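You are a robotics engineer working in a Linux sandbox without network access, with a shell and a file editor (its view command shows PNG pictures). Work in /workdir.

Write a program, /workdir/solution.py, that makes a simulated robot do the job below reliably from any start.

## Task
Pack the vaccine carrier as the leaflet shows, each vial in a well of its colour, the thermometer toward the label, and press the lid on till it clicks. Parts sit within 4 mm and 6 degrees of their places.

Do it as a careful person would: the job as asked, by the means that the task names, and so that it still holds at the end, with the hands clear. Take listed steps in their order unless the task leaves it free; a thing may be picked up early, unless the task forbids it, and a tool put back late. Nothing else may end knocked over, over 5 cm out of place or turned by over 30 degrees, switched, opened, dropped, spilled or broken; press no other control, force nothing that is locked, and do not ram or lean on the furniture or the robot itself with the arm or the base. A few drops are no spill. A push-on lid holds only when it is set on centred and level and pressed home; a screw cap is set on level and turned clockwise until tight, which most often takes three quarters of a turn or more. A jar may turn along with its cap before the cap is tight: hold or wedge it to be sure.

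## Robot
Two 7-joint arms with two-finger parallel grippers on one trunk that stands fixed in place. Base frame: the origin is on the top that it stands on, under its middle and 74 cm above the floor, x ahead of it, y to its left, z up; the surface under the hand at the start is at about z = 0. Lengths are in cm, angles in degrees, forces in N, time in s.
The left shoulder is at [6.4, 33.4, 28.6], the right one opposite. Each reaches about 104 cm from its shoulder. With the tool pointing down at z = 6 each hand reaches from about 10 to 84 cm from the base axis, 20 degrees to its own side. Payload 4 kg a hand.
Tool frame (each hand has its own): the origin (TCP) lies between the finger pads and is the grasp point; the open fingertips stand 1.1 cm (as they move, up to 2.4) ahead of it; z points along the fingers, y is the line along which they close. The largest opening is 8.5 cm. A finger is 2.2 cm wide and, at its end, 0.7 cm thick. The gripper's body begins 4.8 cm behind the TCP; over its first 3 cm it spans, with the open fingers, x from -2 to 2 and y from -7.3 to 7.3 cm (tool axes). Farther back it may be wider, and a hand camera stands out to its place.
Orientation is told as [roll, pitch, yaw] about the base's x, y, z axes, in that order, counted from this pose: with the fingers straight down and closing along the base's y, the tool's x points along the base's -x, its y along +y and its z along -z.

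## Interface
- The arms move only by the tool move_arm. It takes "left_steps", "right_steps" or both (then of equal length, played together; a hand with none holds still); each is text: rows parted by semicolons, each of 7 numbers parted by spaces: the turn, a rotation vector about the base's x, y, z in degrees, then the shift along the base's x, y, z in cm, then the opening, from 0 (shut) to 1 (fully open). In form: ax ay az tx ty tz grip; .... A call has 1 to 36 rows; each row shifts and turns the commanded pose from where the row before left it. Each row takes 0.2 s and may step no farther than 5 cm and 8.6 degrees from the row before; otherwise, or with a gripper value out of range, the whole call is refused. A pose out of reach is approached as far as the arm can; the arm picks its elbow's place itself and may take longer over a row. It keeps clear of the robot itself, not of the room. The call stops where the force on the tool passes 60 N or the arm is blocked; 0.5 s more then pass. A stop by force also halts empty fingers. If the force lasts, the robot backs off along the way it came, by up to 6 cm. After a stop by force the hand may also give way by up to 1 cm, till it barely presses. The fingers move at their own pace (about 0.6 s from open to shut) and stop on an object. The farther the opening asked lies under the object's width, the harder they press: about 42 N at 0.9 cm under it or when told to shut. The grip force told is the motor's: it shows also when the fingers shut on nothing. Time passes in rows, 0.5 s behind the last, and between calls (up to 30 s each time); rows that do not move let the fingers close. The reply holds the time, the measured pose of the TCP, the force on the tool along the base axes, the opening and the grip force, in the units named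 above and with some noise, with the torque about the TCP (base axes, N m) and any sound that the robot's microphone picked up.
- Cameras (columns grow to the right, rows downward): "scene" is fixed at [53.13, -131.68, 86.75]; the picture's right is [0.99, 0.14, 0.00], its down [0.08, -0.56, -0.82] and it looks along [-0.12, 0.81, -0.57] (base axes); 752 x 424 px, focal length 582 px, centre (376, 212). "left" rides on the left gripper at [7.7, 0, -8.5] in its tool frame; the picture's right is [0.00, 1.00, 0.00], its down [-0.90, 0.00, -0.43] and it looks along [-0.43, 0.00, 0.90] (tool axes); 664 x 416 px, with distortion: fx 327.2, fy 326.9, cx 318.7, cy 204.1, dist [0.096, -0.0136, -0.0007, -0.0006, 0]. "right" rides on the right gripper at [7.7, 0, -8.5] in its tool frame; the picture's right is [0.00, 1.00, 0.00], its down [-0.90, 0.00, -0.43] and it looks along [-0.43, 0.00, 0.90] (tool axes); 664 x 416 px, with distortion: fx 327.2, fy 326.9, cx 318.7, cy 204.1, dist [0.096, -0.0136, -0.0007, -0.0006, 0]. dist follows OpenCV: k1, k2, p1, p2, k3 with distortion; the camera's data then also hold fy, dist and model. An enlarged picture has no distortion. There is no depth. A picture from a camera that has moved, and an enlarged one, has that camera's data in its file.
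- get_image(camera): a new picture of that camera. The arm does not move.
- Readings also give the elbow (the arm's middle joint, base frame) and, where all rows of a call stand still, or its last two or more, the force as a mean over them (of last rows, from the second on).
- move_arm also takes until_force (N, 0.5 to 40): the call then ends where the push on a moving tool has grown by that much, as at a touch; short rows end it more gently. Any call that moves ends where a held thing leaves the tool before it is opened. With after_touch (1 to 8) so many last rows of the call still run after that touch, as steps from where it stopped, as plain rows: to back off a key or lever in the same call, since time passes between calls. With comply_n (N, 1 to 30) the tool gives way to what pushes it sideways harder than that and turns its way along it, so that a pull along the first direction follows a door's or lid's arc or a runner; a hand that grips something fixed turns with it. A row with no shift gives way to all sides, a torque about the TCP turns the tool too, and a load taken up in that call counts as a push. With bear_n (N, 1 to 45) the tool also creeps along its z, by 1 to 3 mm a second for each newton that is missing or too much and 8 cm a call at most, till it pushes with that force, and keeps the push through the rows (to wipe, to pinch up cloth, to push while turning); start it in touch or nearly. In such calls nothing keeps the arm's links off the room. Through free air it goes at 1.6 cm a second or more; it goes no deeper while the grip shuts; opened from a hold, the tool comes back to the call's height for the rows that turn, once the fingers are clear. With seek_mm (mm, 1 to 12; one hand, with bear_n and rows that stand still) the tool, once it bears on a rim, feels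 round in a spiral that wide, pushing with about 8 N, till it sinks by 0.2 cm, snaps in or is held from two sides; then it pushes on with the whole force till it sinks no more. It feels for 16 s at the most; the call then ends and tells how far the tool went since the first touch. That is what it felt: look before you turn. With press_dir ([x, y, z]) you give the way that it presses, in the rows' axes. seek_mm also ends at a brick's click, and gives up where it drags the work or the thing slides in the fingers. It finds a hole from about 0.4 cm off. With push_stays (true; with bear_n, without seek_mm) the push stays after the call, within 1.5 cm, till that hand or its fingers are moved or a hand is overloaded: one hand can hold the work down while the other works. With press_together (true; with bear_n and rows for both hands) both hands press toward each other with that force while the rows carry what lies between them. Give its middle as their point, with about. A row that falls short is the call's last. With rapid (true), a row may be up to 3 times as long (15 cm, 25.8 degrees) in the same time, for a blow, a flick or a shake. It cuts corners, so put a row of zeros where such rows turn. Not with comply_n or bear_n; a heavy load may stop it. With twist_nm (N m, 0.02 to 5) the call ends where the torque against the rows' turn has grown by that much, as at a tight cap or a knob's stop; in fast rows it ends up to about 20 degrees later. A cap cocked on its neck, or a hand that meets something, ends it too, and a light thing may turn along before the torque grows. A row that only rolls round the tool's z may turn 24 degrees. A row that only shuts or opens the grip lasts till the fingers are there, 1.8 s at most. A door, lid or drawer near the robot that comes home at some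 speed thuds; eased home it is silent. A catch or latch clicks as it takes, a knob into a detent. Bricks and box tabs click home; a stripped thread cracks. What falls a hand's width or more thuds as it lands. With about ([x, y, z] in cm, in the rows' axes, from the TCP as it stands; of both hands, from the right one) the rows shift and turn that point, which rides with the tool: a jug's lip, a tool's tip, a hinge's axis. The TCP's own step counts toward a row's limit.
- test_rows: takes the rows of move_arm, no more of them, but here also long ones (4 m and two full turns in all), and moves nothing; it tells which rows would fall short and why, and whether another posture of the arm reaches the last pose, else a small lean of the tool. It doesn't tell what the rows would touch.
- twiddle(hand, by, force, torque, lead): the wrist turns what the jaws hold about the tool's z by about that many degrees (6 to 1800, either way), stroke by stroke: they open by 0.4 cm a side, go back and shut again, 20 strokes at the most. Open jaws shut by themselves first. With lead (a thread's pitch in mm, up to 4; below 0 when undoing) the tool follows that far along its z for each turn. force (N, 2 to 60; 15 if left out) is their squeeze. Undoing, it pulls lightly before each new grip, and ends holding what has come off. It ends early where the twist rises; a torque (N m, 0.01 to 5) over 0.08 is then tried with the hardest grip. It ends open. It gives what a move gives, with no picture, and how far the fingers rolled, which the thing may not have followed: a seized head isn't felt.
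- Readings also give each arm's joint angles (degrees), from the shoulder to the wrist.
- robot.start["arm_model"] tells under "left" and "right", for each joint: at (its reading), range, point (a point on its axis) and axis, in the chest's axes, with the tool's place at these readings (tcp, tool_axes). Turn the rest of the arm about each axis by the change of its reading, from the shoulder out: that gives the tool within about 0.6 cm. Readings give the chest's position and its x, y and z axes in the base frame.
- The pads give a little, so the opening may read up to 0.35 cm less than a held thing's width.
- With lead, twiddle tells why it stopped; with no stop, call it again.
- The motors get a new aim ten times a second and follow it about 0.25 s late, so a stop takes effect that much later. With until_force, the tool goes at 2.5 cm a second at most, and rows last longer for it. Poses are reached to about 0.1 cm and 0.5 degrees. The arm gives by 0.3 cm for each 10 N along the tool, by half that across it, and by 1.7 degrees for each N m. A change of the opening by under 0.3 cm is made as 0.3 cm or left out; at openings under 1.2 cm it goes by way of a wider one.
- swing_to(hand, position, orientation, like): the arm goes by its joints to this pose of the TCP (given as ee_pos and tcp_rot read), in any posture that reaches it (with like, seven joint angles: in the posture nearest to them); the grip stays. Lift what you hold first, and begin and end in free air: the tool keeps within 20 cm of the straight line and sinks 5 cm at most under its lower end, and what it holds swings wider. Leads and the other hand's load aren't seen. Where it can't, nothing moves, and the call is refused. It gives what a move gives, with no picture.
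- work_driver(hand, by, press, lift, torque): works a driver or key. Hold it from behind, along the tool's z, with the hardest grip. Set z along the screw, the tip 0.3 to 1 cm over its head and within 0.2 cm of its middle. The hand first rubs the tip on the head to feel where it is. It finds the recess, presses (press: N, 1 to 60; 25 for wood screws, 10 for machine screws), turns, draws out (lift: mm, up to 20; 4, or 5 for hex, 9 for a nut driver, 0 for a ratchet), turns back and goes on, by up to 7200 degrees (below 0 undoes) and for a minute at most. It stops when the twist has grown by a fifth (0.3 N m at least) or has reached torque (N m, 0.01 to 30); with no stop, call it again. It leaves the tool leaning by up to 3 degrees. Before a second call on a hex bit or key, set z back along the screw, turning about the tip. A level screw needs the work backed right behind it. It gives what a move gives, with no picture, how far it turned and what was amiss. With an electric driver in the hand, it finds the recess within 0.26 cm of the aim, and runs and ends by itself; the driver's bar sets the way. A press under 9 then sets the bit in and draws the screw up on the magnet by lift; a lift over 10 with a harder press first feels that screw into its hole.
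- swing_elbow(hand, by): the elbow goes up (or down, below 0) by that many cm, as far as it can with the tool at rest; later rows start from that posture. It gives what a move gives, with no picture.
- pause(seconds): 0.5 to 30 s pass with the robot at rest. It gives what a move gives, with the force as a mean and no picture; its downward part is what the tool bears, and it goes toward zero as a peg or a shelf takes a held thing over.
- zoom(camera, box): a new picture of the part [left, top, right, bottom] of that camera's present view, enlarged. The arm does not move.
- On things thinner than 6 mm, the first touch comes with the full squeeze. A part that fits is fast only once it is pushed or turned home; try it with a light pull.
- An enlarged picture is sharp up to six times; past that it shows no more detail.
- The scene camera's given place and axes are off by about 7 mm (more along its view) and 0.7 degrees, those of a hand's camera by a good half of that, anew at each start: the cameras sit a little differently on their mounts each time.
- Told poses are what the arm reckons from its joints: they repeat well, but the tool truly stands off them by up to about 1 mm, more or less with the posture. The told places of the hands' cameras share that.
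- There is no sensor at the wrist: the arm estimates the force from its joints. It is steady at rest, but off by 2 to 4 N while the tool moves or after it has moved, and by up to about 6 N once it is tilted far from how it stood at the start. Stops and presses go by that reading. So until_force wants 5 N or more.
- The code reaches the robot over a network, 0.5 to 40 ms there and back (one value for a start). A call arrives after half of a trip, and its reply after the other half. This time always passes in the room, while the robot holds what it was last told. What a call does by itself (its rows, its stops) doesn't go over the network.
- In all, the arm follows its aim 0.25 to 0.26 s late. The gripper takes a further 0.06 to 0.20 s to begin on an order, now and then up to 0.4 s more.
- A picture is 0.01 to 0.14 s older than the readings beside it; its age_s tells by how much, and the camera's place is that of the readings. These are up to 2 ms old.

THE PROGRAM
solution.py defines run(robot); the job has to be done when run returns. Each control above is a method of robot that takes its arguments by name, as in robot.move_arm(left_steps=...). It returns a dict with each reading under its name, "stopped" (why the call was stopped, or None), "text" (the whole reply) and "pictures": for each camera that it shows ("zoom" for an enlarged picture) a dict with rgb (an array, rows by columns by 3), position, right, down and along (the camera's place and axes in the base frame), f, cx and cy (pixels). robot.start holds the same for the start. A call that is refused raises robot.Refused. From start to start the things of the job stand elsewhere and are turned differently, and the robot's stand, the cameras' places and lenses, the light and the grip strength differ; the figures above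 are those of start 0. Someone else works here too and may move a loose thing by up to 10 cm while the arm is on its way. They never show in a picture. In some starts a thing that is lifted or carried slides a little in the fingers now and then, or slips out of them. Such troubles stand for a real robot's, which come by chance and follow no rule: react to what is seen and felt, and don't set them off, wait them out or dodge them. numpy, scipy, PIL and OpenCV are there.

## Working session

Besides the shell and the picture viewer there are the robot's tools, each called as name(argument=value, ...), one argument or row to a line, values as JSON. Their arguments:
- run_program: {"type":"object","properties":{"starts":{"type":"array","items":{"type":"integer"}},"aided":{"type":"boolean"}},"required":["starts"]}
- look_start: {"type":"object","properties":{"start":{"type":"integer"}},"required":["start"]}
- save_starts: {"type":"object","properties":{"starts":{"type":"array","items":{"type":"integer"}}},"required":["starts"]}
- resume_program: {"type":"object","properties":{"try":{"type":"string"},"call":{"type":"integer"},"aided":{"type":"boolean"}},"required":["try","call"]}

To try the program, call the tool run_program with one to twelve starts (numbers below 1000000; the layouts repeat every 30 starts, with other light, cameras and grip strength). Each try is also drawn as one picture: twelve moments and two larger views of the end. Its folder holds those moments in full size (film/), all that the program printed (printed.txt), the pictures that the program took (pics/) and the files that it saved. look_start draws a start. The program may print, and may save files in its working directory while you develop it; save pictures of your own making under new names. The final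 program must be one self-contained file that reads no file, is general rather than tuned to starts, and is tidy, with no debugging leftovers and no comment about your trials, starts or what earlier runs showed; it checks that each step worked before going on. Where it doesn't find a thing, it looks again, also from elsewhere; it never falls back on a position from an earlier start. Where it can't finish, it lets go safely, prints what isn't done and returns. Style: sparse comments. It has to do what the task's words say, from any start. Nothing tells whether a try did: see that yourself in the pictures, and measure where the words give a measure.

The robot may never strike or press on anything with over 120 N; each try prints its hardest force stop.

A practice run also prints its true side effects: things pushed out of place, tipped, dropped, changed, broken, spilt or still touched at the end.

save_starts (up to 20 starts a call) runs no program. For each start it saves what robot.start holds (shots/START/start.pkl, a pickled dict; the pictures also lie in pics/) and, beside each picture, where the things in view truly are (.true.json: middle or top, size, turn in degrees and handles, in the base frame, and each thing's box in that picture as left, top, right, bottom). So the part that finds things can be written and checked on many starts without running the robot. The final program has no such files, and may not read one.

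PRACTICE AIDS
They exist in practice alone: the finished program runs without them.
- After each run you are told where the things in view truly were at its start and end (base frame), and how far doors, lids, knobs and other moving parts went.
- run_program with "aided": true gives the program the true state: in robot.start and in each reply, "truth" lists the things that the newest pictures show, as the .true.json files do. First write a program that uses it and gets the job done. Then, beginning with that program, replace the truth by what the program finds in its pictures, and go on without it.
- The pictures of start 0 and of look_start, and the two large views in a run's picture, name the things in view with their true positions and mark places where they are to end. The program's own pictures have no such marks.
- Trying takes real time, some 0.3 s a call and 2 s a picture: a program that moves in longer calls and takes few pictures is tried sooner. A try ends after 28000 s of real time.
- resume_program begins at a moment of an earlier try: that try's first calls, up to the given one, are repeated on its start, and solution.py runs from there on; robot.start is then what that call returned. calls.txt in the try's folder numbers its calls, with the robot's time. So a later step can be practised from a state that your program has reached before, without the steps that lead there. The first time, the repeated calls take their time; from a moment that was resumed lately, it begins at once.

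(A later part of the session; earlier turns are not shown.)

```bash
cd /workdir/dev; cat c_things.py d_table.py; cat t61.py t_foam.py
```

```text
# ---------------------------------------------------------------- the things

def four(*blocks):
    return [b.moved(turn(z=90 * k)) for k in range(4) for b in blocks]


def vial(colour):
    return [cylinder(1.07, 4.6, 5.0, colour=colour), cylinder(1.22, 2.22, 3.1, colour=colour),
            cylinder(1.18, 0, 3.6), cylinder(1.0, 3.6, 4.6)]


CARRIER = [block(18.6, 18.6, 8.7, 9.7, colour='blue', hole=True), block(17, 17, 0, 2.0),
           *four(block(20.4, 2.1, 0, 8.7, y=9.4), block(18.6, 1.0, 8.7, 9.7, y=8.8), block(3, 3, 2, 9.7, 6.85, 6.85))]
LABEL = shift(0, -10.6, 4.5) @ turn(x=90)
PACK = [block(10.5, 2.82, 0, 9.53, corner=0.53, edge=0.53, colour='ice'),
        cylinder(0.84, 9.58, 9.6, colour='ice', hole=True)]
WELLS = [(x, y, colour) for x, colour in ((-2.7, 'red'), (2.7, 'green')) for y in (-2.7, 2.7)]
INSERT = [*(cylinder(1.52, 0.35, 2.15, x, y, colour=colour) for x, y, colour in WELLS),
          block(1.85, 3.35, 2.1, 2.2, y=-3.1, colour='light'), block(1.8, 3.3, 0.4, 2.1, y=-3.1),
          block(10, 10, 0, 0.35, corner=2.2), cylinder(0.45, 0.4, 5.8), cylinder(0.7, 5.8, 7.2)]
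THERMOMETER = [block(2.72, 1.21, 0, 6.8, corner=0.18, edge=0.18, colour='yellow'),
               *(block(2.3, 0.01, 0.72, 6.6, y=y, colour='light') for y in (-0.61, 0.61))]
TAB = [block(1.8, 1.8, 3.38, 3.4, colour='raised')]
FOAM = [block(10.2, 10.2, 1.58, 1.6, corner=0.1, colour='dark'), block(10.0, 10.0, 0, 1.5), block(1.7, 1.7, 1.6, 3.3),
        *four(Block(shift(0, -5.09, 0.78) @ turn(x=90), (5.0, 0.76, 0.01), colour='dark'))]
LID = [block(10.93, 1.58, 7.8, 9.2, corner=0.4, edge=0.4, colour='blue'),
       *(block(1.4, 1.6, 6.2, 8.2, x, corner=0.3, colour='blue') for x in (-4.72, 4.72)),
       block(21.08, 21.08, 5.4, 6.2, corner=1.55, edge=0.4, colour='light'), block(20.8, 20.8, 0, 5.4, corner=1.5)]
RACK = [block(24.6, 9.2, 0, 2.4),
        *(block(0.3, 8.2, 2.5, 2.6, slot + side, colour='light') for slot in (-9, -3, 3, 9) for side in (-1.75, 1.75))]


@dataclass
class Grip:
    height: float
    lean: float = 0.0
    aside: float = 0.0      # from the thing's middle, along its length
    short: float = 0.0      # how far above the seat the ice packs stop a hand with this grip
    width: float = None     # given for a grip across the thing's length, not its thickness
    makeshift: bool = False # can move a lying thing, but not stand it up


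@dataclass(eq=False)
class Kind:
    name: str
    shapes: list
    count: int = 1
    period: int = 180       # the turn after which it looks the same
    width: float = 0.0      # across the part that is gripped
    facing: int = 180       # the step between the ways that the hand can face it
    grips: list = ()        # best first
    mishaps: list = ()      # how it may have landed: turn about its x and height of its middle
    marks: list = ()        # patches that have (1) or lack (-1) a paint when it is the right way up
    shut_to: float = 0.0
    choosy: float = 0.2     # the merit lost with each grip further down the list

    def __post_init__(self):
        self.skin = np.vstack([[s.pose[:3, 3], *s.skin()] for s in self.shapes if not s.hole])
        self.height = self.skin[:, 2].max()
        self.middle = shift(z=self.height / 2)

    def span(self, grip):
        return grip.width or self.width

    def grasp(self, grip, facing):
        return (turn(z=facing + 90 * bool(grip.width)) @ shift(grip.aside, 0, grip.height)
                @ tool(0, grip.lean) @ shift(z=0.8 - tip_depth(self.span(grip))))


def leaning(height, leans=(0, 12, -12, 22, -22, 33, -33), aside=0.0):
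    """Grips whose lowest fingertip corner stays at one height."""
    return [Grip(height + 1.1 * np.sin(a) + 0.8 * np.cos(a) - 0.8, lean, aside)
            for lean, a in zip(leans, np.radians(np.abs(leans)))]


def from_above(height, aside, width=None):
    """Grips on a lying thing, with the camera toward its head or its foot."""
    return [Grip(height, side * lean, side * (aside + 0.015 * abs(lean - 90)), width=width, makeshift=True)
            for lean in (90, 70, 110) for side in (1, -1)]


PACK_GRIPS = leaning(8.75) + leaning(8.75, (0, 12, 22, 33, 45), 3.0) + leaning(8.75, (0, -12, -22, -33, -45), -3.0)
VIAL_GRIPS = [Grip(3.7, 27), Grip(4.2, 19, short=0.85), Grip(4.2, -19, short=0.85), Grip(4.4, 10, short=1.0),
              Grip(4.4, -10, short=1.0), Grip(4.6, short=1.15), Grip(4.4, -30), Grip(4.4, -38), Grip(4.4, -45),
              Grip(2.6, 60, 0.35), Grip(2.6, 48, 0.35), *from_above(2.2, 0.0)]
THERMOMETER_GRIPS = leaning(6.1) + [Grip(4.2, lean, 0.86, width=2.7) for lean in (60, 48)] + from_above(3.4, 0.5, 2.7)
FOAM_GRIPS = leaning(2.6, (15, 24, 33, 0, -12, -22, -33))
PACK_MARKS = [('ice', shift(z=4.77) @ turn(y=a) @ shift(z=5.25 if a % 180 else 4.8), (0.4, 0.4), 1 if a else -1)
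              for a in (0, 90, 180, 270)]
SCALE_MARKS = [('yellow', shift(z=z) @ turn(x=a) @ shift(z=0.62), (0.8, 0.05), sign)
               for z, sign in ((0.45, 1), (6.35, -1)) for a in (90, -90)]

carrier = Kind('carrier', CARRIER, period=90)
ice_pack = Kind('ice pack', PACK, 4, 180, 2.8, 180, PACK_GRIPS, [(90, 1.4), (90, 4.2), (0, 7.5)], PACK_MARKS)
insert = Kind('vial insert', INSERT, 1, 360, 1.4, 15, leaning(6.4), [(0, 6.2), (0, 14.0)])
vaccine = Kind('vaccine vial', vial('red'), 2, 15, 2.3, 15, VIAL_GRIPS, [(90, 1.2)])
diluent = Kind('diluent vial', vial('green'), 2, 15, 2.3, 15, VIAL_GRIPS, [(90, 1.2)])
thermometer = Kind('thermometer', THERMOMETER, 1, 180, 1.2, 180, THERMOMETER_GRIPS, [(90, 0.6)], SCALE_MARKS)
foam = Kind('foam pad', FOAM, 1, 90, 1.8, 90, FOAM_GRIPS, [(0, 12.5), (0, 3.2)], shut_to=1.2, choosy=0.6)
lid = Kind('lid', LID, 1, 180, 1.6, 180, [Grip(7.3)], [(0, 15.0), (0, 6.5)])


@dataclass(eq=False)
class Seat:
    kind: Kind
    holder: Kind
    pose: np.ndarray


# The leaflet's steps. The carrier's label and the insert's pocket both face their own -y.
STEPS = [[Seat(ice_pack, carrier, turn(z=90 * k) @ shift(0, 6.85, 2.0)) for k in range(4)],
         [Seat(insert, carrier, shift(z=2.0))],
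         [Seat(vaccine if colour == 'red' else diluent, insert, shift(x, y, 0.4)) for x, y, colour in WELLS],
         [Seat(thermometer, insert, shift(0, -3.1, 0.4) @ turn(z=90))],
         [Seat(foam, carrier, shift(z=9.7))],
         [Seat(lid, carrier, shift(z=8.7))]]


@dataclass(eq=False)
class Thing:
    kind: Kind
    pose: np.ndarray
    telling: list = None    # the shapes to go by, if not all of them
    regripped: bool = False

    @property
    def solids(self):
        return placed(self.kind.shapes, self.pose)

    @property
    def middle(self):
        return self.pose @ self.kind.middle

    @property
    def upright(self):
        return tilt_of(self.pose) < 4

    @property
    def on_table(self):
        return self.upright and abs(self.pose[2, 3]) < 1

    def fit(self, views, solids, doubt=STANDING, **options):
        if self.kind.period <= 15 and self.upright:
            doubt = (*doubt[:5], 0)
        return fit(self.telling or self.kind.shapes, self.pose, views, doubt, solids, level(self.middle), **options)


# ---------------------------------------------------------------- the table

WORKSPACE = (35.0, -12.0, 0.0), 50.0
SURROUNDINGS = 60.0
LEAFLET_DOUBT = (0, 3.5, 0)


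def guesses(kind, rest, period, views, solids, around, count):
    shapes = placed([s for s in kind.shapes if s.colour != 'light' or tilt_of(rest) > 0], rest)
    yaws = range(0, period, 15 if period <= 15 else 10)
    places = likely_places(shapes, views, at_height(around, 0)[:3, 3], SURROUNDINGS, yaws, 40, solids)
    poses = [T @ rest for T in places if spread(T, around) < SURROUNDINGS]
    return [T for T in poses if clearance(carry(T, kind.skin), solids, 0) > -1.5][:count]


def amiss(kind, fits):
    return [best for best in fits if not Thing(kind, best.pose).on_table]


def standing(kind, views, solids, wanted, around):
    """Fits of things of this kind that stand on the table."""
    fits = [Thing(kind, T).fit(views, solids, (3, 3, 0.4, 0, 0, 20), reaches=(2.0, 1.5, *REACHES))
            for T in guesses(kind, np.eye(4), kind.period, views, solids, around, wanted + 4)]
    fits = [best for best in fits if abs(best.pose[2, 3]) < 1]
    doubtful = [best.pose for best in fits if kind is ice_pack and 0.4 < best.support < 0.8]
    return fits + amiss(kind, [Thing(kind, T).fit(views, solids, TUMBLED) for T in doubtful])


def nearest(views, pose, count=5):
    point = pose[None, :3, 3]
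    return sorted(views, key=lambda view: (not view.shows(point)[0], np.linalg.norm(view.eye - point)))[:count]


def fallen(kind, views, solids, around):
    """Fits of a thing of this kind that has toppled or landed on something."""
    starts = []
    for tip, height in kind.mishaps:
        rest = shift(z=height) @ turn(x=tip) @ inv(kind.middle)
        for T in guesses(kind, rest, 360 if tip else kind.period, views, solids, around, 2 if kind is ice_pack else 4):
            middle = level(T @ kind.middle)
            leans = itertools.product((0, 90, 180, 270), (25, 55)) if kind is ice_pack else ()
            tilts = [shift(z=lean / 25) @ turn(z=toward) @ turn(x=lean) for toward, lean in leans]
            starts += [T, *(middle @ tilt @ inv(middle) @ T for tilt in tilts)]
    rough = [Thing(kind, T).fit(nearest(views, T), solids, TUMBLED, reaches=(2.5, 2.0, 1.5, 1.0, 0.5)) for T in starts]
    rough = sorted(amiss(kind, rough), key=lambda f: -f.weight)[:3]
    return amiss(kind, [right_way_up(kind, best.pose, nearest(views, best.pose, 9), solids) for best in rough])


def right_way_up(kind, pose, views, solids):
    """The best fit among the poses that share this one's outline."""
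    def merit(best):
        others = [*solids, *placed(kind.shapes, best.pose)]
        shares = [(painted(colour, best.pose @ patch, half, views, others), sign)
                  for colour, patch, half, sign in kind.marks]
        return best.weight + 0.4 * sum(sign * (np.median(seen) - 0.5) for seen, sign in shares if seen)

    turns = {ice_pack: (0, 90, 180, 270), thermometer: (0, 180), vaccine: (0, 180), diluent: (0, 180)}.get(kind, (0,))
    pivot = shift(z=3.7) if kind.period <= 15 else kind.middle
    poses = [pose @ pivot @ turn(y=a) @ inv(pivot) for a in turns]
    return max((Thing(kind, T).fit(views, solids, TUMBLED) for T in poses), key=merit)


def accepted(kind, fits, solids, wanted):
    """The best of these fits that several views bear out and that stand free of the solids and of each other."""
    found = []
    for best in sorted(fits, key=lambda f: -f.weight * (1 if tilt_of(f.pose) < 0.01 else 0.8)):
        witnesses = ((best.agreed >= 8) & (best.agreed >= best.seen / 2)).sum()
        taken, skin = [*solids, *(s for thing in found for s in thing.solids)], carry(best.pose, kind.skin)
        free = clearance(skin, taken, 0) > -0.6 and skin[:, 2].min() > -1
        if len(found) < wanted and witnesses >= 2 and best.support > 0.42 and free:
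            found.append(Thing(kind, best.pose))
            log('   found', kind.name, found[-1].middle[:3, 3], tilt_of(best.pose), best.support, witnesses)  #D
        elif best.support > 0.35 and free and len(found) < wanted: log('   passed over', kind.name, (best.pose @ kind.middle)[:3, 3], tilt_of(best.pose), best.support, witnesses)  #D
    return found


def find(kind, views, solids, wanted, around):
    """Where things of this kind stand or lie."""
    fits = standing(kind, views, solids, wanted, around)
    found = accepted(kind, [best for best in fits if best.support > 0.65], solids, wanted)
    while len(found) < wanted:
        taken = [*solids, *(s for thing in found for s in thing.solids)]
        more = accepted(kind, fits + fallen(kind, views, taken, around), taken, 1)
        if not more:
            break
        found += more
    return found


def leaflet_in(points):
    """The landmarks on the one steep plane that rises above the things, a block behind them, and one
    for the wall that it may hide."""
    high = points[(points[:, 2] > 12) & (points[:, 2] < 40)]
    if len(high) < 12:
        return np.zeros((0, 3)), []
    a, b, c = high[np.random.default_rng(0).integers(len(high), size=(3, 400))]
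    normals = unit(np.cross(b - a, c - a))
    near = np.abs(high @ normals.T - (a * normals).sum(1)) < 0.4
    steep = (np.abs(normals[:, 2]) > 0.15) & (np.abs(normals[:, 2]) < 0.8)
    face = high[near[:, (near.sum(0) * steep).argmax()]]
    face = face[(np.linalg.norm(face[:, None] - face, axis=2) < 6).sum(1) > 3]
    if len(face) < 10:
        return np.zeros((0, 3)), []
    normal = np.linalg.svd(face - face.mean(0), full_matrices=False)[2][2]
    normal *= np.sign(normal[2])
    frame = shift(*face.mean(0)) @ turn(z=heading(normal)) @ turn(y=np.degrees(np.arccos(normal[2])))
    up, along, _ = carry(inv(frame), face).T
    head, foot = up.min() - 2.5, frame[2, 3] / -frame[2, 0]
    # The end nearer to the robot is the one that is seen well.
    middle = along.min() + 21.2 if frame[:2, 1] @ frame[:2, 3] > 0 else along.max() - 21.2
    leaflet = block(foot - head, 46, -3, 0, (foot + head) / 2, middle).moved(frame)
    return face, [leaflet, block(40, 240, -40, 60, -22).moved(level(frame @ shift(head)))]


class Table:
    """What is known of the things and of what stands around them."""

    def __init__(self, arms):
        self.fixtures = MAST + [b for arm in arms for b in arm.base]
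        self.landmarks = np.array([arm.shoulder for arm in arms])
        self.packed, self.loose = [], []
        self.leaflet, self.wall, self.racks, self.fence = [], [], [], None

    def solids(self, *without):
        things = [t for t in self.packed + self.loose if t not in without]
        return self.fixtures + self.leaflet + [s for t in things for s in t.solids]

    def holder(self, kind):
        return next(t for t in self.packed if t.kind is kind)

    def place_of(self, seat):
        return self.holder(seat.holder).pose @ seat.pose

    def move_carrier(self, pose):
        change = pose @ inv(self.holder(carrier).pose)
        for thing in self.packed:
            thing.pose = change @ thing.pose

    def track_carrier(self, views, in_hand=()):
        """Follows small shifts of the carrier and returns how well the views bear its pose out."""
        pose = self.holder(carrier).pose
        shapes = [s.moved(inv(pose)) for thing in self.packed for s in thing.solids]
        others = self.solids(*self.packed) + list(in_hand)
        best = fit(shapes, pose, views, (1, 1, 0, 0, 0, 5), others, reaches=REACHES[1:])
        log('   carrier', (inv(pose) @ best.pose)[:2, 3], rotvec(inv(pose) @ best.pose)[2], best.support, best.agreed)  #D
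        if best.support > 0.35:
            self.move_carrier(best.pose)
        return best.support

    def refind_carrier(self, views):
        """Follows a carrier that has been moved; one that cannot be seen is taken to be covered."""
        old = self.holder(carrier).pose
        for T in likely_places(CARRIER, views, *WORKSPACE, range(0, 90, 6), 3):
            best = fit(CARRIER, T, views, STANDING, reaches=(2.0, *REACHES))
            if best.support > 0.4:
                self.move_carrier(min(quarter_turns(best.pose), key=lambda P: apart(P, old)[1]))
                return

    def audit(self, seats, views, leniency):
        """Books the seats that are well filled, and returns the things that sit askew in theirs."""
        askew = []
        for seat in [seat for seat in seats if seat.kind is not lid]:
            kind, place = seat.kind, self.place_of(seat)
            # Between the packs the foam's edges are lost in shade, but its tab is not.
            thing = Thing(kind, place, TAB if kind is foam else None)
            if seat.holder is insert:
                top = painted(kind.shapes[0].colour, place @ shift(z=kind.height), (0.4, 0.3), views, self.solids())
                present = min(top, default=0) > 0.7
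                log('   audit', kind.name, top and np.array(top), 'TRUE', err(kind, place)) if max(top, default=1) > .1 else 0  #D
            else:
                best = thing.fit(views, self.solids(), (1, 1, 1, 0, 0, 0) if kind is foam else (1, 1, 0, 0, 0, 10))
                present, thing.pose = best.support > 0.42, best.pose
                log('   audit', kind.name, (inv(place) @ best.pose)[:3, 3], rotvec(inv(place) @ best.pose), best.support, best.agreed, 'TRUE', err(kind, place)) if best.support > .2 else 0  #D
            gap, angle = apart(thing.pose, place)
            if present and gap < leniency * (0.32 if kind in (insert, foam) else 0.6) and angle < leniency * 4.0:
                self.packed.append(thing)
                seats.remove(seat)
            elif present:
                askew.append(thing)
        return askew

    def take_stock(self, views, known):
        """Finds the loose things anew and returns the kinds of which some were not found."""
        around = self.holder(carrier).pose
        if not self.leaflet:
            face, blocks = leaflet_in(landmarks(views))
            self.leaflet, self.wall, self.landmarks = blocks[:1], blocks[1:], np.vstack([self.landmarks, face])
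        self.loose, missing = list(known), []
        for kind in (lid, ice_pack, insert, foam, thermometer, vaccine, diluent):
            wanted = kind.count - sum(t.kind is kind for t in self.packed + known)
            solids = [replace(s, half=np.subtract(s.half, LEAFLET_DOUBT)) if s in self.leaflet else s
                      for s in self.solids()]
            found = find(kind, views, solids, wanted, around) if wanted else []
            self.loose += found
            if len(found) < wanted:
                missing.append(kind)
        self.fence_in(t for t in self.loose + self.packed if t.upright)
        self.find_rack(views)
        return missing

    def fence_in(self, things):
        self.landmarks = np.vstack([self.landmarks, *(t.middle[:3, 3] for t in things)])
        self.fence = ConvexHull(self.landmarks[:, :2]).equations

    def find_rack(self, views):
        """Where things hide a part of the rack, its place is in doubt by whole slots."""
        raised = [t for t in self.loose if t.kind is ice_pack and t.middle[2, 3] > 2]
        others = self.solids(*raised)
        places = likely_places(RACK, views, self.holder(carrier).pose[:3, 3], SURROUNDINGS, range(0, 180, 4), 12)
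        racks = [rack for rack in map(RACK[0].moved, places) if clearance(rack.skin(), others, 0) > -1][:3]
        hidden = any(clearance(t.middle[None, :3, 3], racks) < 4 for t in raised)
        self.racks = racks if hidden else racks[:1]

    def overreach(self, points, margin=7.0):
        """How far these points stand out of the area that is known to be table, free of walls."""
        if self.fence is None:
            return 0.0
        return max(0.0, (points[:, :2] @ self.fence[:, :2].T + self.fence[:, 2]).max() - margin)
from h import *
import sys,time
O=pickle.load(open('foam_audits.pkl','rb'))
for o in O[int(sys.argv[1])::2]:
    V=[vw(e) for e in o['V']];P=o['place'];t=o['truth'];t0=time.time()
    a=Thing(foam,P,TAB).fit(V,o['solids'],(1,1,1,0,0,0))
    top=level(a.pose@shift(z=3.4));b=fit(TAB,a.pose,V,(1,1,1,15,15,5),o['solids'],top,REACHES[2:])
    c=fit(FOAM+TAB,b.pose,V,(1,1,1,15,15,5),o['solids'],top,REACHES[1:])
    f=lambda x:f"{carry(inv(P),carry(x.pose,[0,0,1.7])).round(2)-[0,0,1.7]} t{tilt_of(x.pose):.0f} s{x.support:.2f}"
    print(o['run'][:3],o['run'][9:],o['i'],'T',(carry(inv(P),t['centre'])-[0,0,1.7]).round(1) if t else '',t.get('tilt',0) if t else '','| a',f(a),'| b',f(b),'| c',f(c),flush=True)

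def truth_of(job, tag):
    v = job.arm.look(); f = next((t for t in v.truth if 'foam' in t['name']), None); c = next((t for t in v.truth if t['name'] == 'vaccine carrier'), None)
    if f and c:
        R = turn(z=-yaw_of(job.arm.pose)); log('TRUTH', tag, carry(R, np.subtract(f['centre'], c['centre']) - [0, 0, 6.5]), f.get('tilt', 0), f['foot_top_z'], job.arm.width, job.arm.squeeze)
        return f
    log('TRUTH', tag, 'unseen')
def cycles(self, plan, seats):
    tb = self.table; seat = seats[0]
    for shut, steps, up in SETTINGS:
        foam.shut_to = shut; arm = self.arm; log('CYCLE', shut, steps, up)
        self.pick(plan); th = plan.thing
        f = truth_of(self, 'lifted')
        goal = tb.place_of(seat) @ plan.in_seat @ inv(self.in_hand); self.travel(entry(goal))
        for dx, h in ((2.0, 18), (1.5, 15.5), (1.5, 12.8), (0, 12.8)):
            T = shift(*dx * turn(z=yaw_of(goal))[:3, 0]) @ shift(z=h - 9.7) @ goal
            arm.line(T, step=2.0); arm.settle(T, gap=0.05); f = truth_of(self, f'pose {dx} {h}'); LOG[-1].update(in_hand=self.in_hand.copy(), carrier=tb.packed[0].pose.copy(), spot=(dx, h))
        C = tb.packed[0].pose
        goal = shift(*(C[:2, 3] - f['centre'][:2]), 11.4 + up - f['centre'][2]) @ arm.pose
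        arm.line(goal, step=0.4); arm.settle(goal, gap=0.03); truth_of(self, 'before')
        for w in steps: arm.set_fingers(w)
        self.let_go(); f = truth_of(self, 'after')
        views, askew = self.look_inside([seat], placed(foam.shapes, tb.place_of(seat)))
        th = askew[0] if askew else tb.packed.pop(); log('AUDIT', carry(turn(z=-yaw_of(goal)), th.pose[:3, 3] - tb.place_of(seat)[:3, 3]))
        tb.loose.append(th); plan = self.choose([th], seats)
    for s in self.open_seats: s.clear()
_pack = Job.pack
Job.pack = lambda self, plan, seats: (cycles if plan.thing.kind is foam else _pack)(self, plan, seats)
SETTINGS = [(1.2, (), .6), (1.5, (), .6), (1.5, (), .6), (1.2, (1.6,), .6), (1.4, (), .6), (1.5, (), .3), (1.2, (), .3), (1.4, (), .9)]
```

```bash
cd /workdir/dev; cat b_vision.py; cat z_dev.py h.py
```

```text
# ---------------------------------------------------------------- seeing

def ramp(x, low, high):
    return np.clip((x - low) / (high - low), 0, 1)


def colour_maps(rgb, table):
    """How much each pixel looks like each paint, judged against the colour of the table."""
    tone = np.log(rgb / table + 0.03)
    red, blue = tone[..., 0] - tone[..., 1] + 0.04, tone[..., 2] - tone[..., 1] - 0.05
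    return {
        'ice': (ramp(-red, 0.04, 0.15) * ramp(blue, -0.1, -0.03) * ramp(-blue, -0.36, -0.24)
                * ramp(tone[..., 2], -1.2, -0.9)),
        'blue': ramp(blue, 0.18, 0.38) * ramp(-red, 0.05, 0.2),
        'red': ramp(red, 0.25, 0.65),
        'green': ramp(np.minimum(-red, -blue), 0.1, 0.32),
        'yellow': ramp(-blue, 0.2, 0.5) * ramp(red, -0.2, -0.05) * ramp(-red, -0.55, -0.4),
        'light': tone.min(2) / 0.5,
        'dark': -np.clip(tone.max(2), -0.9, 0.1) / 0.4}


def sample(image, pixels):
    return cv2.remap(image, pixels.astype(np.float32), None, cv2.INTER_LINEAR, borderValue=0)


def commonest(pixels):
    colour = np.median(pixels, axis=0)
    for share in (0.4, 0.25, 0.15):
        off = np.abs(np.log((pixels + 1) / colour)).max(1)
        colour = np.median(pixels[off <= max(share, np.percentile(off, 10))], axis=0)
    return colour.astype(np.float32)


class View:
    def __init__(self, picture, arm):
        self.arm, self.tool, self.raw = arm, arm.pose, picture['rgb']
        self.focal = np.array([picture['f'], picture.get('fy', picture['f'])])
        self.centre = np.array([picture['cx'], picture['cy']]) - 0.5
        self.dist = np.array(picture.get('dist', np.zeros(5)), float)
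        self.rgb = cv2.GaussianBlur(self.raw.astype(np.float32), (0, 0), 0.7)
        if arm.table_colour is None:
            arm.table_colour = commonest(self.rgb[:280:4, ::4].reshape(-1, 3))
        self.paint = colour_maps(self.rgb, arm.table_colour)
        fingers = [carry(self.tool, hull) for hull in finger_hulls(arm.width)]
        self.clear = self.without(np.ones(self.raw.shape[:2], np.float32), fingers, 5 if arm.calibrated else 25)

    def without(self, mask, hulls, margin):
        rest = np.ones_like(mask)
        for hull in hulls:
            cv2.fillConvexPoly(rest, cv2.convexHull(self.project(hull).astype(np.int32)), 0)
        return mask * cv2.erode(rest, np.ones((margin, margin), np.uint8))

    @property
    def pose(self):
        return self.tool @ self.arm.lens @ self.arm.mount

    @property
    def eye(self):
        return self.pose[:3, 3]

    def project(self, points):
        q = carry(inv(self.pose), points)
        x, y = np.moveaxis(np.clip(q[..., :2] / np.maximum(q[..., 2:], 1e-3), -1.6, 1.6), -1, 0)
        k1, k2, p1, p2, k3 = self.dist
        r = x * x + y * y
        gain = 1 + r * (k1 + r * (k2 + r * k3))
        bent = [x * gain + 2 * p1 * x * y + p2 * (r + 2 * x * x), y * gain + p1 * (r + 2 * y * y) + 2 * p2 * x * y]
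        return np.stack(bent, -1) * self.focal + self.centre

    def rays(self, pixels):
        flat = cv2.undistortPoints(((pixels - self.centre) / self.focal)[:, None], np.eye(3), self.dist)[:, 0]
        return unit(np.column_stack([flat, np.ones(len(flat))]) @ self.pose[:3, :3].T)

    def shows(self, points, solids=()):
        shown = sample(self.clear, self.project(points)[None])[0] > 0.99
        solids = [s for s in solids if not s.hole]
        if solids:
            depth = np.linalg.norm(points - self.eye, axis=1)
            shown &= hits(solids, self.eye, unit(points - self.eye)).min(0) > depth - 0.6
        return shown

    def bounds(self, shape, points, out, others):
        """At which of these outline points the shape's colour is to be seen ending."""
        others = [s for s in others if s is not shape and not s.hole]
        if not others:
            return np.ones(len(points), bool)
        rays = unit(np.vstack([points - 0.1 * out, points + 0.25 * out]) - self.eye)
        inside, outside = np.split(hits([shape, *others], self.eye, rays), 2, axis=1)
        alike = np.array([s.colour == shape.colour for s in others])
        depth = np.linalg.norm(points - self.eye, axis=1)
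        covered = inside[1:][~alike].min(0, initial=np.inf) < np.minimum(inside[0], depth) - 0.05
        behind = outside[1:].min(0)
        merged = np.isinf(behind) if shape.hole else alike[outside[1:].argmin(0)] & np.isfinite(behind)
        return ~covered & ~merged & (behind > depth - 0.6)

    def outline(self, shape):
        """Points along the block's silhouette, and unit vectors that point out of it."""
        cloud = shape.hull()
        q = carry(inv(self.pose), cloud)
        flat = self.focal * q[:, :2] / np.maximum(q[:, 2:], 1.0)
        ring = cv2.convexHull(flat.astype(np.float32), returnPoints=False).ravel()
        ring = np.append(ring, ring[0])
        length = np.cumsum([0, *np.linalg.norm(np.diff(flat[ring], axis=0), axis=1) + 1e-6])
        count = int(np.clip(length[-1] / 4, 16, 160))
        at = np.interp((np.arange(count) + 0.5) / count * length[-1], length, np.arange(len(ring)))
        a, b = cloud[ring[at.astype(int)]], cloud[ring[at.astype(int) + 1]]
        out = unit(np.cross(unit(a - self.eye), unit(b - a)))
        out *= np.sign(out @ (self.eye - shape.pose[:3, 3]))[:, None]
        return a + (at % 1)[:, None] * (b - a), out

    def likeness(self, shape, pixels, points):
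        """How much the pixels look like the shape. A dark face is told from shadows by its own tone,
        and a raised one by being lighter than its sides and the shade around them."""
        if shape.colour == 'raised':
            tone = np.median(sample(self.rgb, self.project(carry(shape.pose, 0.3 * np.eye(3)))[None])[0].sum(1))
            return ramp(sample(self.rgb, pixels).sum(2) / (tone + 1), 0.85, 1.0)
        if shape.colour != 'dark':
            return sample(self.paint[shape.colour], pixels)
        core = np.maximum(np.subtract(shape.half, 1.3), 0)
        inner = self.project(carry(shape.pose, np.clip(shape.local(points), -core, core)))
        tone = sample(self.rgb, inner[None])[0]
        tone = (tone + np.median(tone, axis=0)) / 2
        off = np.abs(np.log((sample(self.rgb, pixels) + 5) / (tone[:, None] + 5))).max(2)
        return np.exp(-(off / 0.2) ** 2) * ramp(sample(self.paint['dark'], inner[None]).T, 0.1, 0.5)

    def edges(self, shapes, solids, reach):
        """For the visible outline points of the coloured shapes: point, outward direction, cm to
        the nearest fitting edge in the picture (NaN for none) and pixels per cm."""
        found = [np.zeros((0, 8))]
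        for shape in (s for s in shapes if s.colour):
            points, out = self.outline(shape)
            shown = self.shows(points)
            if shape.colour == 'dark':
                # Where the side below a dark face shows, the two cannot be told apart.
                shown &= out @ shape.pose[:3, 2] > -0.07
            if shown.any():
                shown &= self.bounds(shape, points, out, [*shapes, *solids])
            if not shown.any():
                continue
            points, out = points[shown], out[shown]
            at = self.project(points)
            step = (self.project(points + 0.01 * out) - at) / 0.01
            scale = np.linalg.norm(step, axis=1)
            span = max(3, int(reach * np.median(scale)))
            offsets = np.arange(-span - 2, span + 2.1, 0.5)
            pixels = at[:, None] + offsets[:, None] * unit(step)[:, None]
            paint, clear = self.likeness(shape, pixels, points), sample(self.clear, pixels) > 0.99
            drop = (paint[:, :-8] - paint[:, 8:]) * (-1 if shape.hole else 1) * clear[:, :-8] * clear[:, 8:]
            slope = np.linalg.norm(gaussian_filter1d(sample(self.rgb, pixels), 1.0, axis=1, order=1), axis=2)
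            before, peak, after = slope[:, 3:-5], slope[:, 4:-4], slope[:, 5:-3]
            merit = np.minimum(drop, 0.8) * (peak >= np.maximum(before, after)) * peak ** 0.3 * (drop > 0.3)
            best = (merit / (1 + (offsets[4:-4] / span) ** 2)).argmax(1)
            pick = np.arange(len(best)), best
            bend = np.minimum(before[pick] - 2 * peak[pick] + after[pick], -1e-6)
            gap = (offsets[4 + best] + 0.25 * (before[pick] - after[pick]) / bend) / scale
            found.append(np.column_stack([points, out, np.where(merit[pick] > 0, gap, np.nan), scale]))
        return np.vstack(found)


def painted(colour, patch, half, views, solids, facing=0.3):
    """For each view that sees it, how much the rectangle round this pose's z axis shows the paint."""
    ticks = np.linspace(-1, 1, 9)
    points = carry(patch, [[x * half[0], y * half[1], 0] for x in ticks for y in ticks])
    shares = []
    for view in views:
        shown = view.shows(points, solids)
        if unit(view.eye - patch[:3, 3]) @ patch[:3, 2] > facing and shown.mean() > 0.4:
            shares.append(sample(view.paint[colour], view.project(points[shown])[None]).mean())
    return shares


def twist(x):
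    return shift(*x[:3]) @ turn(*x[3:])


def leverage(edges, frame):
    """How far each outline point moves outward for a unit twist in this frame."""
    points, out = carry(inv(frame), edges[:, :3]), edges[:, 3:6] @ frame[:3, :3]
    return np.hstack([out, np.radians(np.cross(points, out))])


def solve(rows, edges, so_far, doubt, reach):
    """The robust least-squares step that closes the gaps; `doubt` is the spread of each unknown."""
    good = ~np.isnan(edges[:, 6])
    rows, gap, scale = rows[good], edges[good, 6], edges[good, 7]
    stiffness, step = 1 / np.square(np.maximum(doubt, 1e-5)), np.zeros(len(doubt))
    for share in (1.0, 0.6, 0.4, 0.25, 0.25):
        miss = (gap - rows @ step) * scale / np.maximum(0.7, share * reach * scale)
        weighted = rows.T * (scale / (1 + miss ** 2)) ** 2
        step = np.linalg.solve(weighted @ rows + np.diag(stiffness), weighted @ gap - stiffness * so_far)
    return step


def agreeing(edges):
    return np.abs(edges[:, 6] * edges[:, 7]) < np.maximum(1.3, 0.06 * edges[:, 7])


@dataclass
class Fit:
    pose: np.ndarray
    seen: np.ndarray
    agreed: np.ndarray

    @property
    def support(self):
        return self.agreed.sum() / max(self.seen.sum(), 12)

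    @property
    def weight(self):
        return self.agreed.sum() / (self.seen.sum() + 30)


REACHES = (1.2, 0.8, 0.5, 0.25, 0.12, 0.1)


def fit(shapes, pose, views, doubt, solids=(), frame=None, reaches=REACHES):
    """Moves the shapes, by twists in `frame`, until their outlines lie on the pictures' edges."""
    frame = level(pose) if frame is None else frame
    x, T = np.zeros(6), pose
    for reach in reaches:
        edges = np.vstack([view.edges(placed(shapes, T), solids, reach) for view in views])
        x += solve(leverage(edges, frame @ shift(*x[:3])), edges, x, np.array(doubt), reach)
        T = frame @ twist(x) @ inv(frame) @ pose
    last = [view.edges(placed(shapes, T), solids, 0.1) for view in views]
    return Fit(T, np.array([len(e) for e in last]), np.array([agreeing(e).sum() for e in last]))


def calibrate(arm, shapes, pose, views, solids):
    """Finds how the camera truly sits on the hand from views of one standing thing."""
    x, doubt = np.zeros(12), np.array([3, 3, 0, 0, 0, 10, 0.4, 0.4, 0.4, 0.7, 0.7, 0.7])
    for reach in REACHES:
        edges = [view.edges(placed(shapes, pose @ twist(x[:6])), solids, reach) for view in views]
        rows = np.vstack([np.hstack([leverage(e, pose @ shift(*x[:3])), -leverage(e, view.pose)])
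                          for e, view in zip(edges, views)])
        x += solve(rows, np.vstack(edges), x, doubt, reach)
        arm.mount = twist(x[6:])
    return fit(shapes, pose @ twist(x[:6]), views, STANDING, solids, reaches=REACHES[-2:])


STANDING, TUMBLED = (3, 3, 0, 0, 0, 20), (3, 3, 2, 20, 20, 20)
CELL = 0.4


def stencil(shape, size):
    """Weights that answer to the block's footprint against the strip around it."""
    corners = (shape.hull()[:, :2] / CELL + size // 2) * 16
    inside = cv2.fillConvexPoly(np.zeros((size, size), np.uint8), cv2.convexHull(corners.astype(np.int32)), 1, shift=4)
    around = cv2.dilate(inside, cv2.getStructuringElement(cv2.MORPH_ELLIPSE, (5, 5))) - inside
    return (inside / inside.sum() - around / around.sum()).astype(np.float32) * (-1 if shape.hole else 1)


def likely_places(shapes, views, middle, radius, yaws, count, solids=()):
    """Where, and how turned, these shapes would best explain the colours that the solids leave unexplained."""
    shapes = [s for s in shapes if s.colour and np.ptp(s.hull()[:, :2], axis=0).min() > 0.1]
    ticks = np.arange(-radius, radius, CELL)
    x, y = np.meshgrid(middle[0] + ticks, middle[1] + ticks)
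    plans = []
    for shape in shapes:
        top = np.stack([x, y, np.full_like(x, middle[2] + shape.hull()[:, 2].max())], -1)
        known = [s.hull() for s in solids if s.colour == shape.colour and not s.hole]
        layers = sum(sample(np.dstack([np.clip(view.paint[shape.colour], 0, 1) * free, free]), view.project(top))
                     for view in views for free in [view.without(view.clear, known, 5)])
        plans.append(layers[..., 0] / (layers[..., 1] + 0.3))
    size = 2 * int(max(np.linalg.norm(s.hull()[:, :2], axis=1).max() for s in shapes) / CELL + 4) + 1
    scores = np.array([sum(cv2.filter2D(plan, -1, stencil(shape.moved(turn(z=yaw)), size))
                           for shape, plan in zip(shapes, plans)) for yaw in yaws]) / len(shapes)
    best, places = scores.max(0), []
    while len(places) < count and best.max() > 0.08:
        row, column = np.unravel_index(best.argmax(), best.shape)
        places.append(shift(x[row, column], y[row, column], middle[2]) @ turn(z=yaws[scores[:, row, column].argmax()]))
        cv2.circle(best, (int(column), int(row)), 5, 0, -1)
    return places


def landmarks(views):
    """Points of printed detail, placed in space by matching them between pictures."""
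    sift, matcher, marked, points = cv2.SIFT_create(900), cv2.BFMatcher(), [], [np.zeros((0, 3))]
    for view in views:
        keys, marks = sift.detectAndCompute(cv2.cvtColor(view.raw, cv2.COLOR_RGB2GRAY), view.clear.astype(np.uint8))
        if len(keys) > 2:
            marked.append((view.eye, view.rays(np.array([k.pt for k in keys])), marks))
    for (p, rays_p, marks_p), (q, rays_q, marks_q) in itertools.combinations(marked, 2):
        pairs = [m for m, n in matcher.knnMatch(marks_p, marks_q, k=2) if m.distance < 0.8 * n.distance]
        if pairs:
            u, v = rays_p[[m.queryIdx for m in pairs]], rays_q[[m.trainIdx for m in pairs]]
            across = np.cross(u, v)
            sine = np.linalg.norm(across, axis=1) + 1e-9
            depth = (np.cross(q - p, v) * across).sum(1) / sine ** 2
            meeting = (np.abs(across @ (q - p)) < 0.25 * sine) & (sine > 0.12) & (depth > 10)
            points.append((p + depth[:, None] * u)[meeting])
    return np.vstack(points)

import pickle, time, traceback, sys, io
LOG = []
CALLS = [0]
def log(*a):
    with open('log.txt', 'a') as f:
        print(*[np.round(x.astype(float), 2).tolist() if isinstance(x, np.ndarray) else round(float(x), 2) if isinstance(x, (float, np.floating)) else x for x in a], file=f)
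def err(kind, pose):
    ts = [t for t in LOG[-1]['truth'] or [] if kind.name in t['name'] and 'rack' not in t['name']]
    if not ts: return ''
    c = carry(pose, [0, 0, kind.height / 2]); t = min(ts, key=lambda t: np.linalg.norm(c - t['centre']))
    return 'e' + str((c - t['centre']).round(2).tolist() + [round(float(wrap(heading(pose[:3, 0]) - t['yaw'], kind.period)), 1)] * (kind.period > 15)).replace(' ', '')
def _look(self):
    reply = self.robot.get_image(camera=self.side)
    pic = dict(reply['pictures'][self.side]); pic['rgb'] = None
    tag = sys._getframe(1).f_code.co_name
    LOG.append(dict(tag=tag, cam=self.side, pic=pic, png=cv2.imencode('.png', reply['pictures'][self.side]['rgb'])[1], truth=reply.get('truth'), pose=self.pose.copy(), width=self.width, lens=self.lens, mount=self.mount.copy(), table=self.table_colour))
    log('  #%d' % (len(LOG) - 1), tag, 'cpu', time.process_time(), 'call', CALLS[0], self.joints[:3].round())
    v = View(reply['pictures'][self.side], self); v.truth = reply.get('truth'); v.entry = LOG[-1]
    return v
Arm.look = _look
class Counted:
    def __init__(s, r): s._r = r; s.start = r.start; s.Refused = r.Refused
    def __getattr__(s, n):
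        def f(**k):
            CALLS[0] += 1; r = getattr(s._r, n)(**k); s.last = r; return r
        return f
def _named(robot):
    d = {'robot': robot, **{k: v for k, v in globals().items() if isinstance(v, Kind) or isinstance(v, type) and v.__module__ == __name__}}
    d.update({f'seat{i}{j}': s for i, st in enumerate(STEPS) for j, s in enumerate(st)}); return d
def snap(job):
    ids = {id(v): k for k, v in _named(job.arm.robot).items()}
    class P(pickle.Pickler):
        def persistent_id(s, o): return ids.get(id(o))
    P(open(f'job{CALLS[0]}.pkl', 'wb')).dump(job); log('-- snapshot', CALLS[0])
def unsnap(robot, path):
    d = _named(robot)
    class U(pickle.Unpickler):
        def persistent_load(s, k): return d[k]
    return U(open(path, 'rb')).load()
if 'Job' in globals():
    _advance = Job.advance
    def advance(self, seats):
        snap(self); _advance(self, seats)
    Job.advance = advance
_run = run
def run(robot):
    robot = Counted(robot)
    if 'fresh' in globals().get('RESUME', ''):
        robot.start['arm_model'] = {s: {'point': [[0, 0, 0], [6.4, y, 0.05]]} for s, y in (('left', 33.4), ('right', -33.4))}
        robot.start.update(robot.pause(seconds=0.5)); robot.start['pictures'] = {s: robot.get_image(camera=s)['pictures'][s] for s in ('left', 'right')}
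        Job.get_ready = lambda s: None; CALLS[0] += int(RESUME.split('fresh')[-1][:-4])
    elif 'RESUME' in globals():
        job = unsnap(robot, RESUME); CALLS[0] = int(RESUME.split('job')[-1][:-4]); job.get_ready = lambda: None
        for arm in job.arms: arm.__dict__.setdefault('failed_grasps', [])
        globals().get('tweak', lambda job: 0)(job)
        def make(cls, robot): return job
        Job.__new__ = make; Job.__init__ = lambda s, r: None
        del job.get_ready; Job.get_ready = lambda s: None
    try: _run(robot)
    except Exception:
        log(traceback.format_exc()); raise
    finally: pickle.dump(LOG, open('log.pkl', 'wb'))
import os,pickle,types
log=lambda *a:None
class Refused(Exception): pass
for f in('a_core','b_vision','c_things','d_table','e_plan'): exec(compile(open(f'/workdir/dev/{f}.py').read(),f,'exec'))
from mont import mont
def load(run): return pickle.load(open(f'/workdir/runs/{run}/log.pkl','rb'))
def tpose(t): return shift(*t['centre'][:2],t['foot_top_z'][0])@turn(z=t['yaw'])
class FakeArm:
    def __init__(s,table): s.mount=np.eye(4);s.calibrated=True;s.table_colour=table
    def view(s,e):
        if 'pose' not in e:
            r=e['read'];T=shift(*r[e['cam']+'_ee_pos']);T[:3,:3]=Rotation.from_euler('xyz',r[e['cam']+'_tcp_rot'],degrees=True).as_matrix();e['pose']=T@DOWN;e['width']=r[e['cam']+'_grip_width']
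        s.lens=e.get('lens',getattr(s,'lens',inv(e['pose'])@camera_pose(e['pic'])))
        if 'png' in e: e['pic']['rgb']=cv2.imdecode(e['png'],1)
        s.pose=e['pose'];s.width=e['width'];v=View(e['pic'],s);v.e=e;return v
def fake(L,cam='right'):
    a=FakeArm(np.median([np.median(e['pic']['rgb'][:240].reshape(-1,3),0) for e in L if e['cam']==cam and e['tag'] in('survey','carrier')],0).astype(np.float32));return a
def draw(v,shapes,solids=(),zoom=1,reach=.1,crop=None):
    im=v.raw[...,::-1].copy();m=v.clear<.5;im[m]=im[m]//2+np.array([60,0,60],np.uint8)
    im=cv2.resize(im,None,fx=zoom,fy=zoom,interpolation=cv2.INTER_CUBIC)
    E=v.edges(shapes,solids,reach)
    if len(E):
        uv=(v.project(E[:,:3])+.5)*zoom
        for p,ok,g in zip(uv,agreeing(E),E[:,6]): cv2.circle(im,(int(p[0]),int(p[1])),1,(0,255,0) if ok else (0,0,255) if np.isnan(g) else (0,255,255),-1)
        if crop:
            c=((uv.min(0)+uv.max(0))/2).astype(int);h=int(max((uv.max(0)-uv.min(0)).max()/2+10,crop/2))
            im=cv2.resize(cv2.getRectSubPix(im,(2*h,2*h),(float(c[0]),float(c[1]))),(crop,crop),interpolation=cv2.INTER_AREA)
    elif crop: im=cv2.resize(im,(crop,crop))
    return im
SH={'ice pack':PACK,'vial insert':INSERT,'vaccine vial':vial('red'),'diluent vial':vial('green'),'thermometer':THERMOMETER,'foam pad':FOAM,'carrier lid':LID,'vaccine carrier':CARRIER}
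def snapshot(path):
    src=open('/workdir/dev/f_job.py').read();exec(compile(src,'f_job','exec'),globals())
    d={'robot':None,**{k:v for k,v in globals().items() if isinstance(v,(Kind,type))}};d.update({f'seat{i}{j}':s for i,st in enumerate(STEPS) for j,s in enumerate(st)})
    class U(pickle.Unpickler):
        def persistent_load(s,k): return d[k]
    return U(open(f'/workdir/runs/{path}.pkl','rb')).load()
def vw(e):
    a=FakeArm(e['table']);a.mount=e['mount'];return a.view(e)
def resting_place(tb,arm,th,in_hand,shunned=()): return next((P for P in resting_places(tb,arm,th,in_hand,shunned) if arm.sign*arm.posture(entry(P@inv(in_hand)))[0]<100),th.pose)
```

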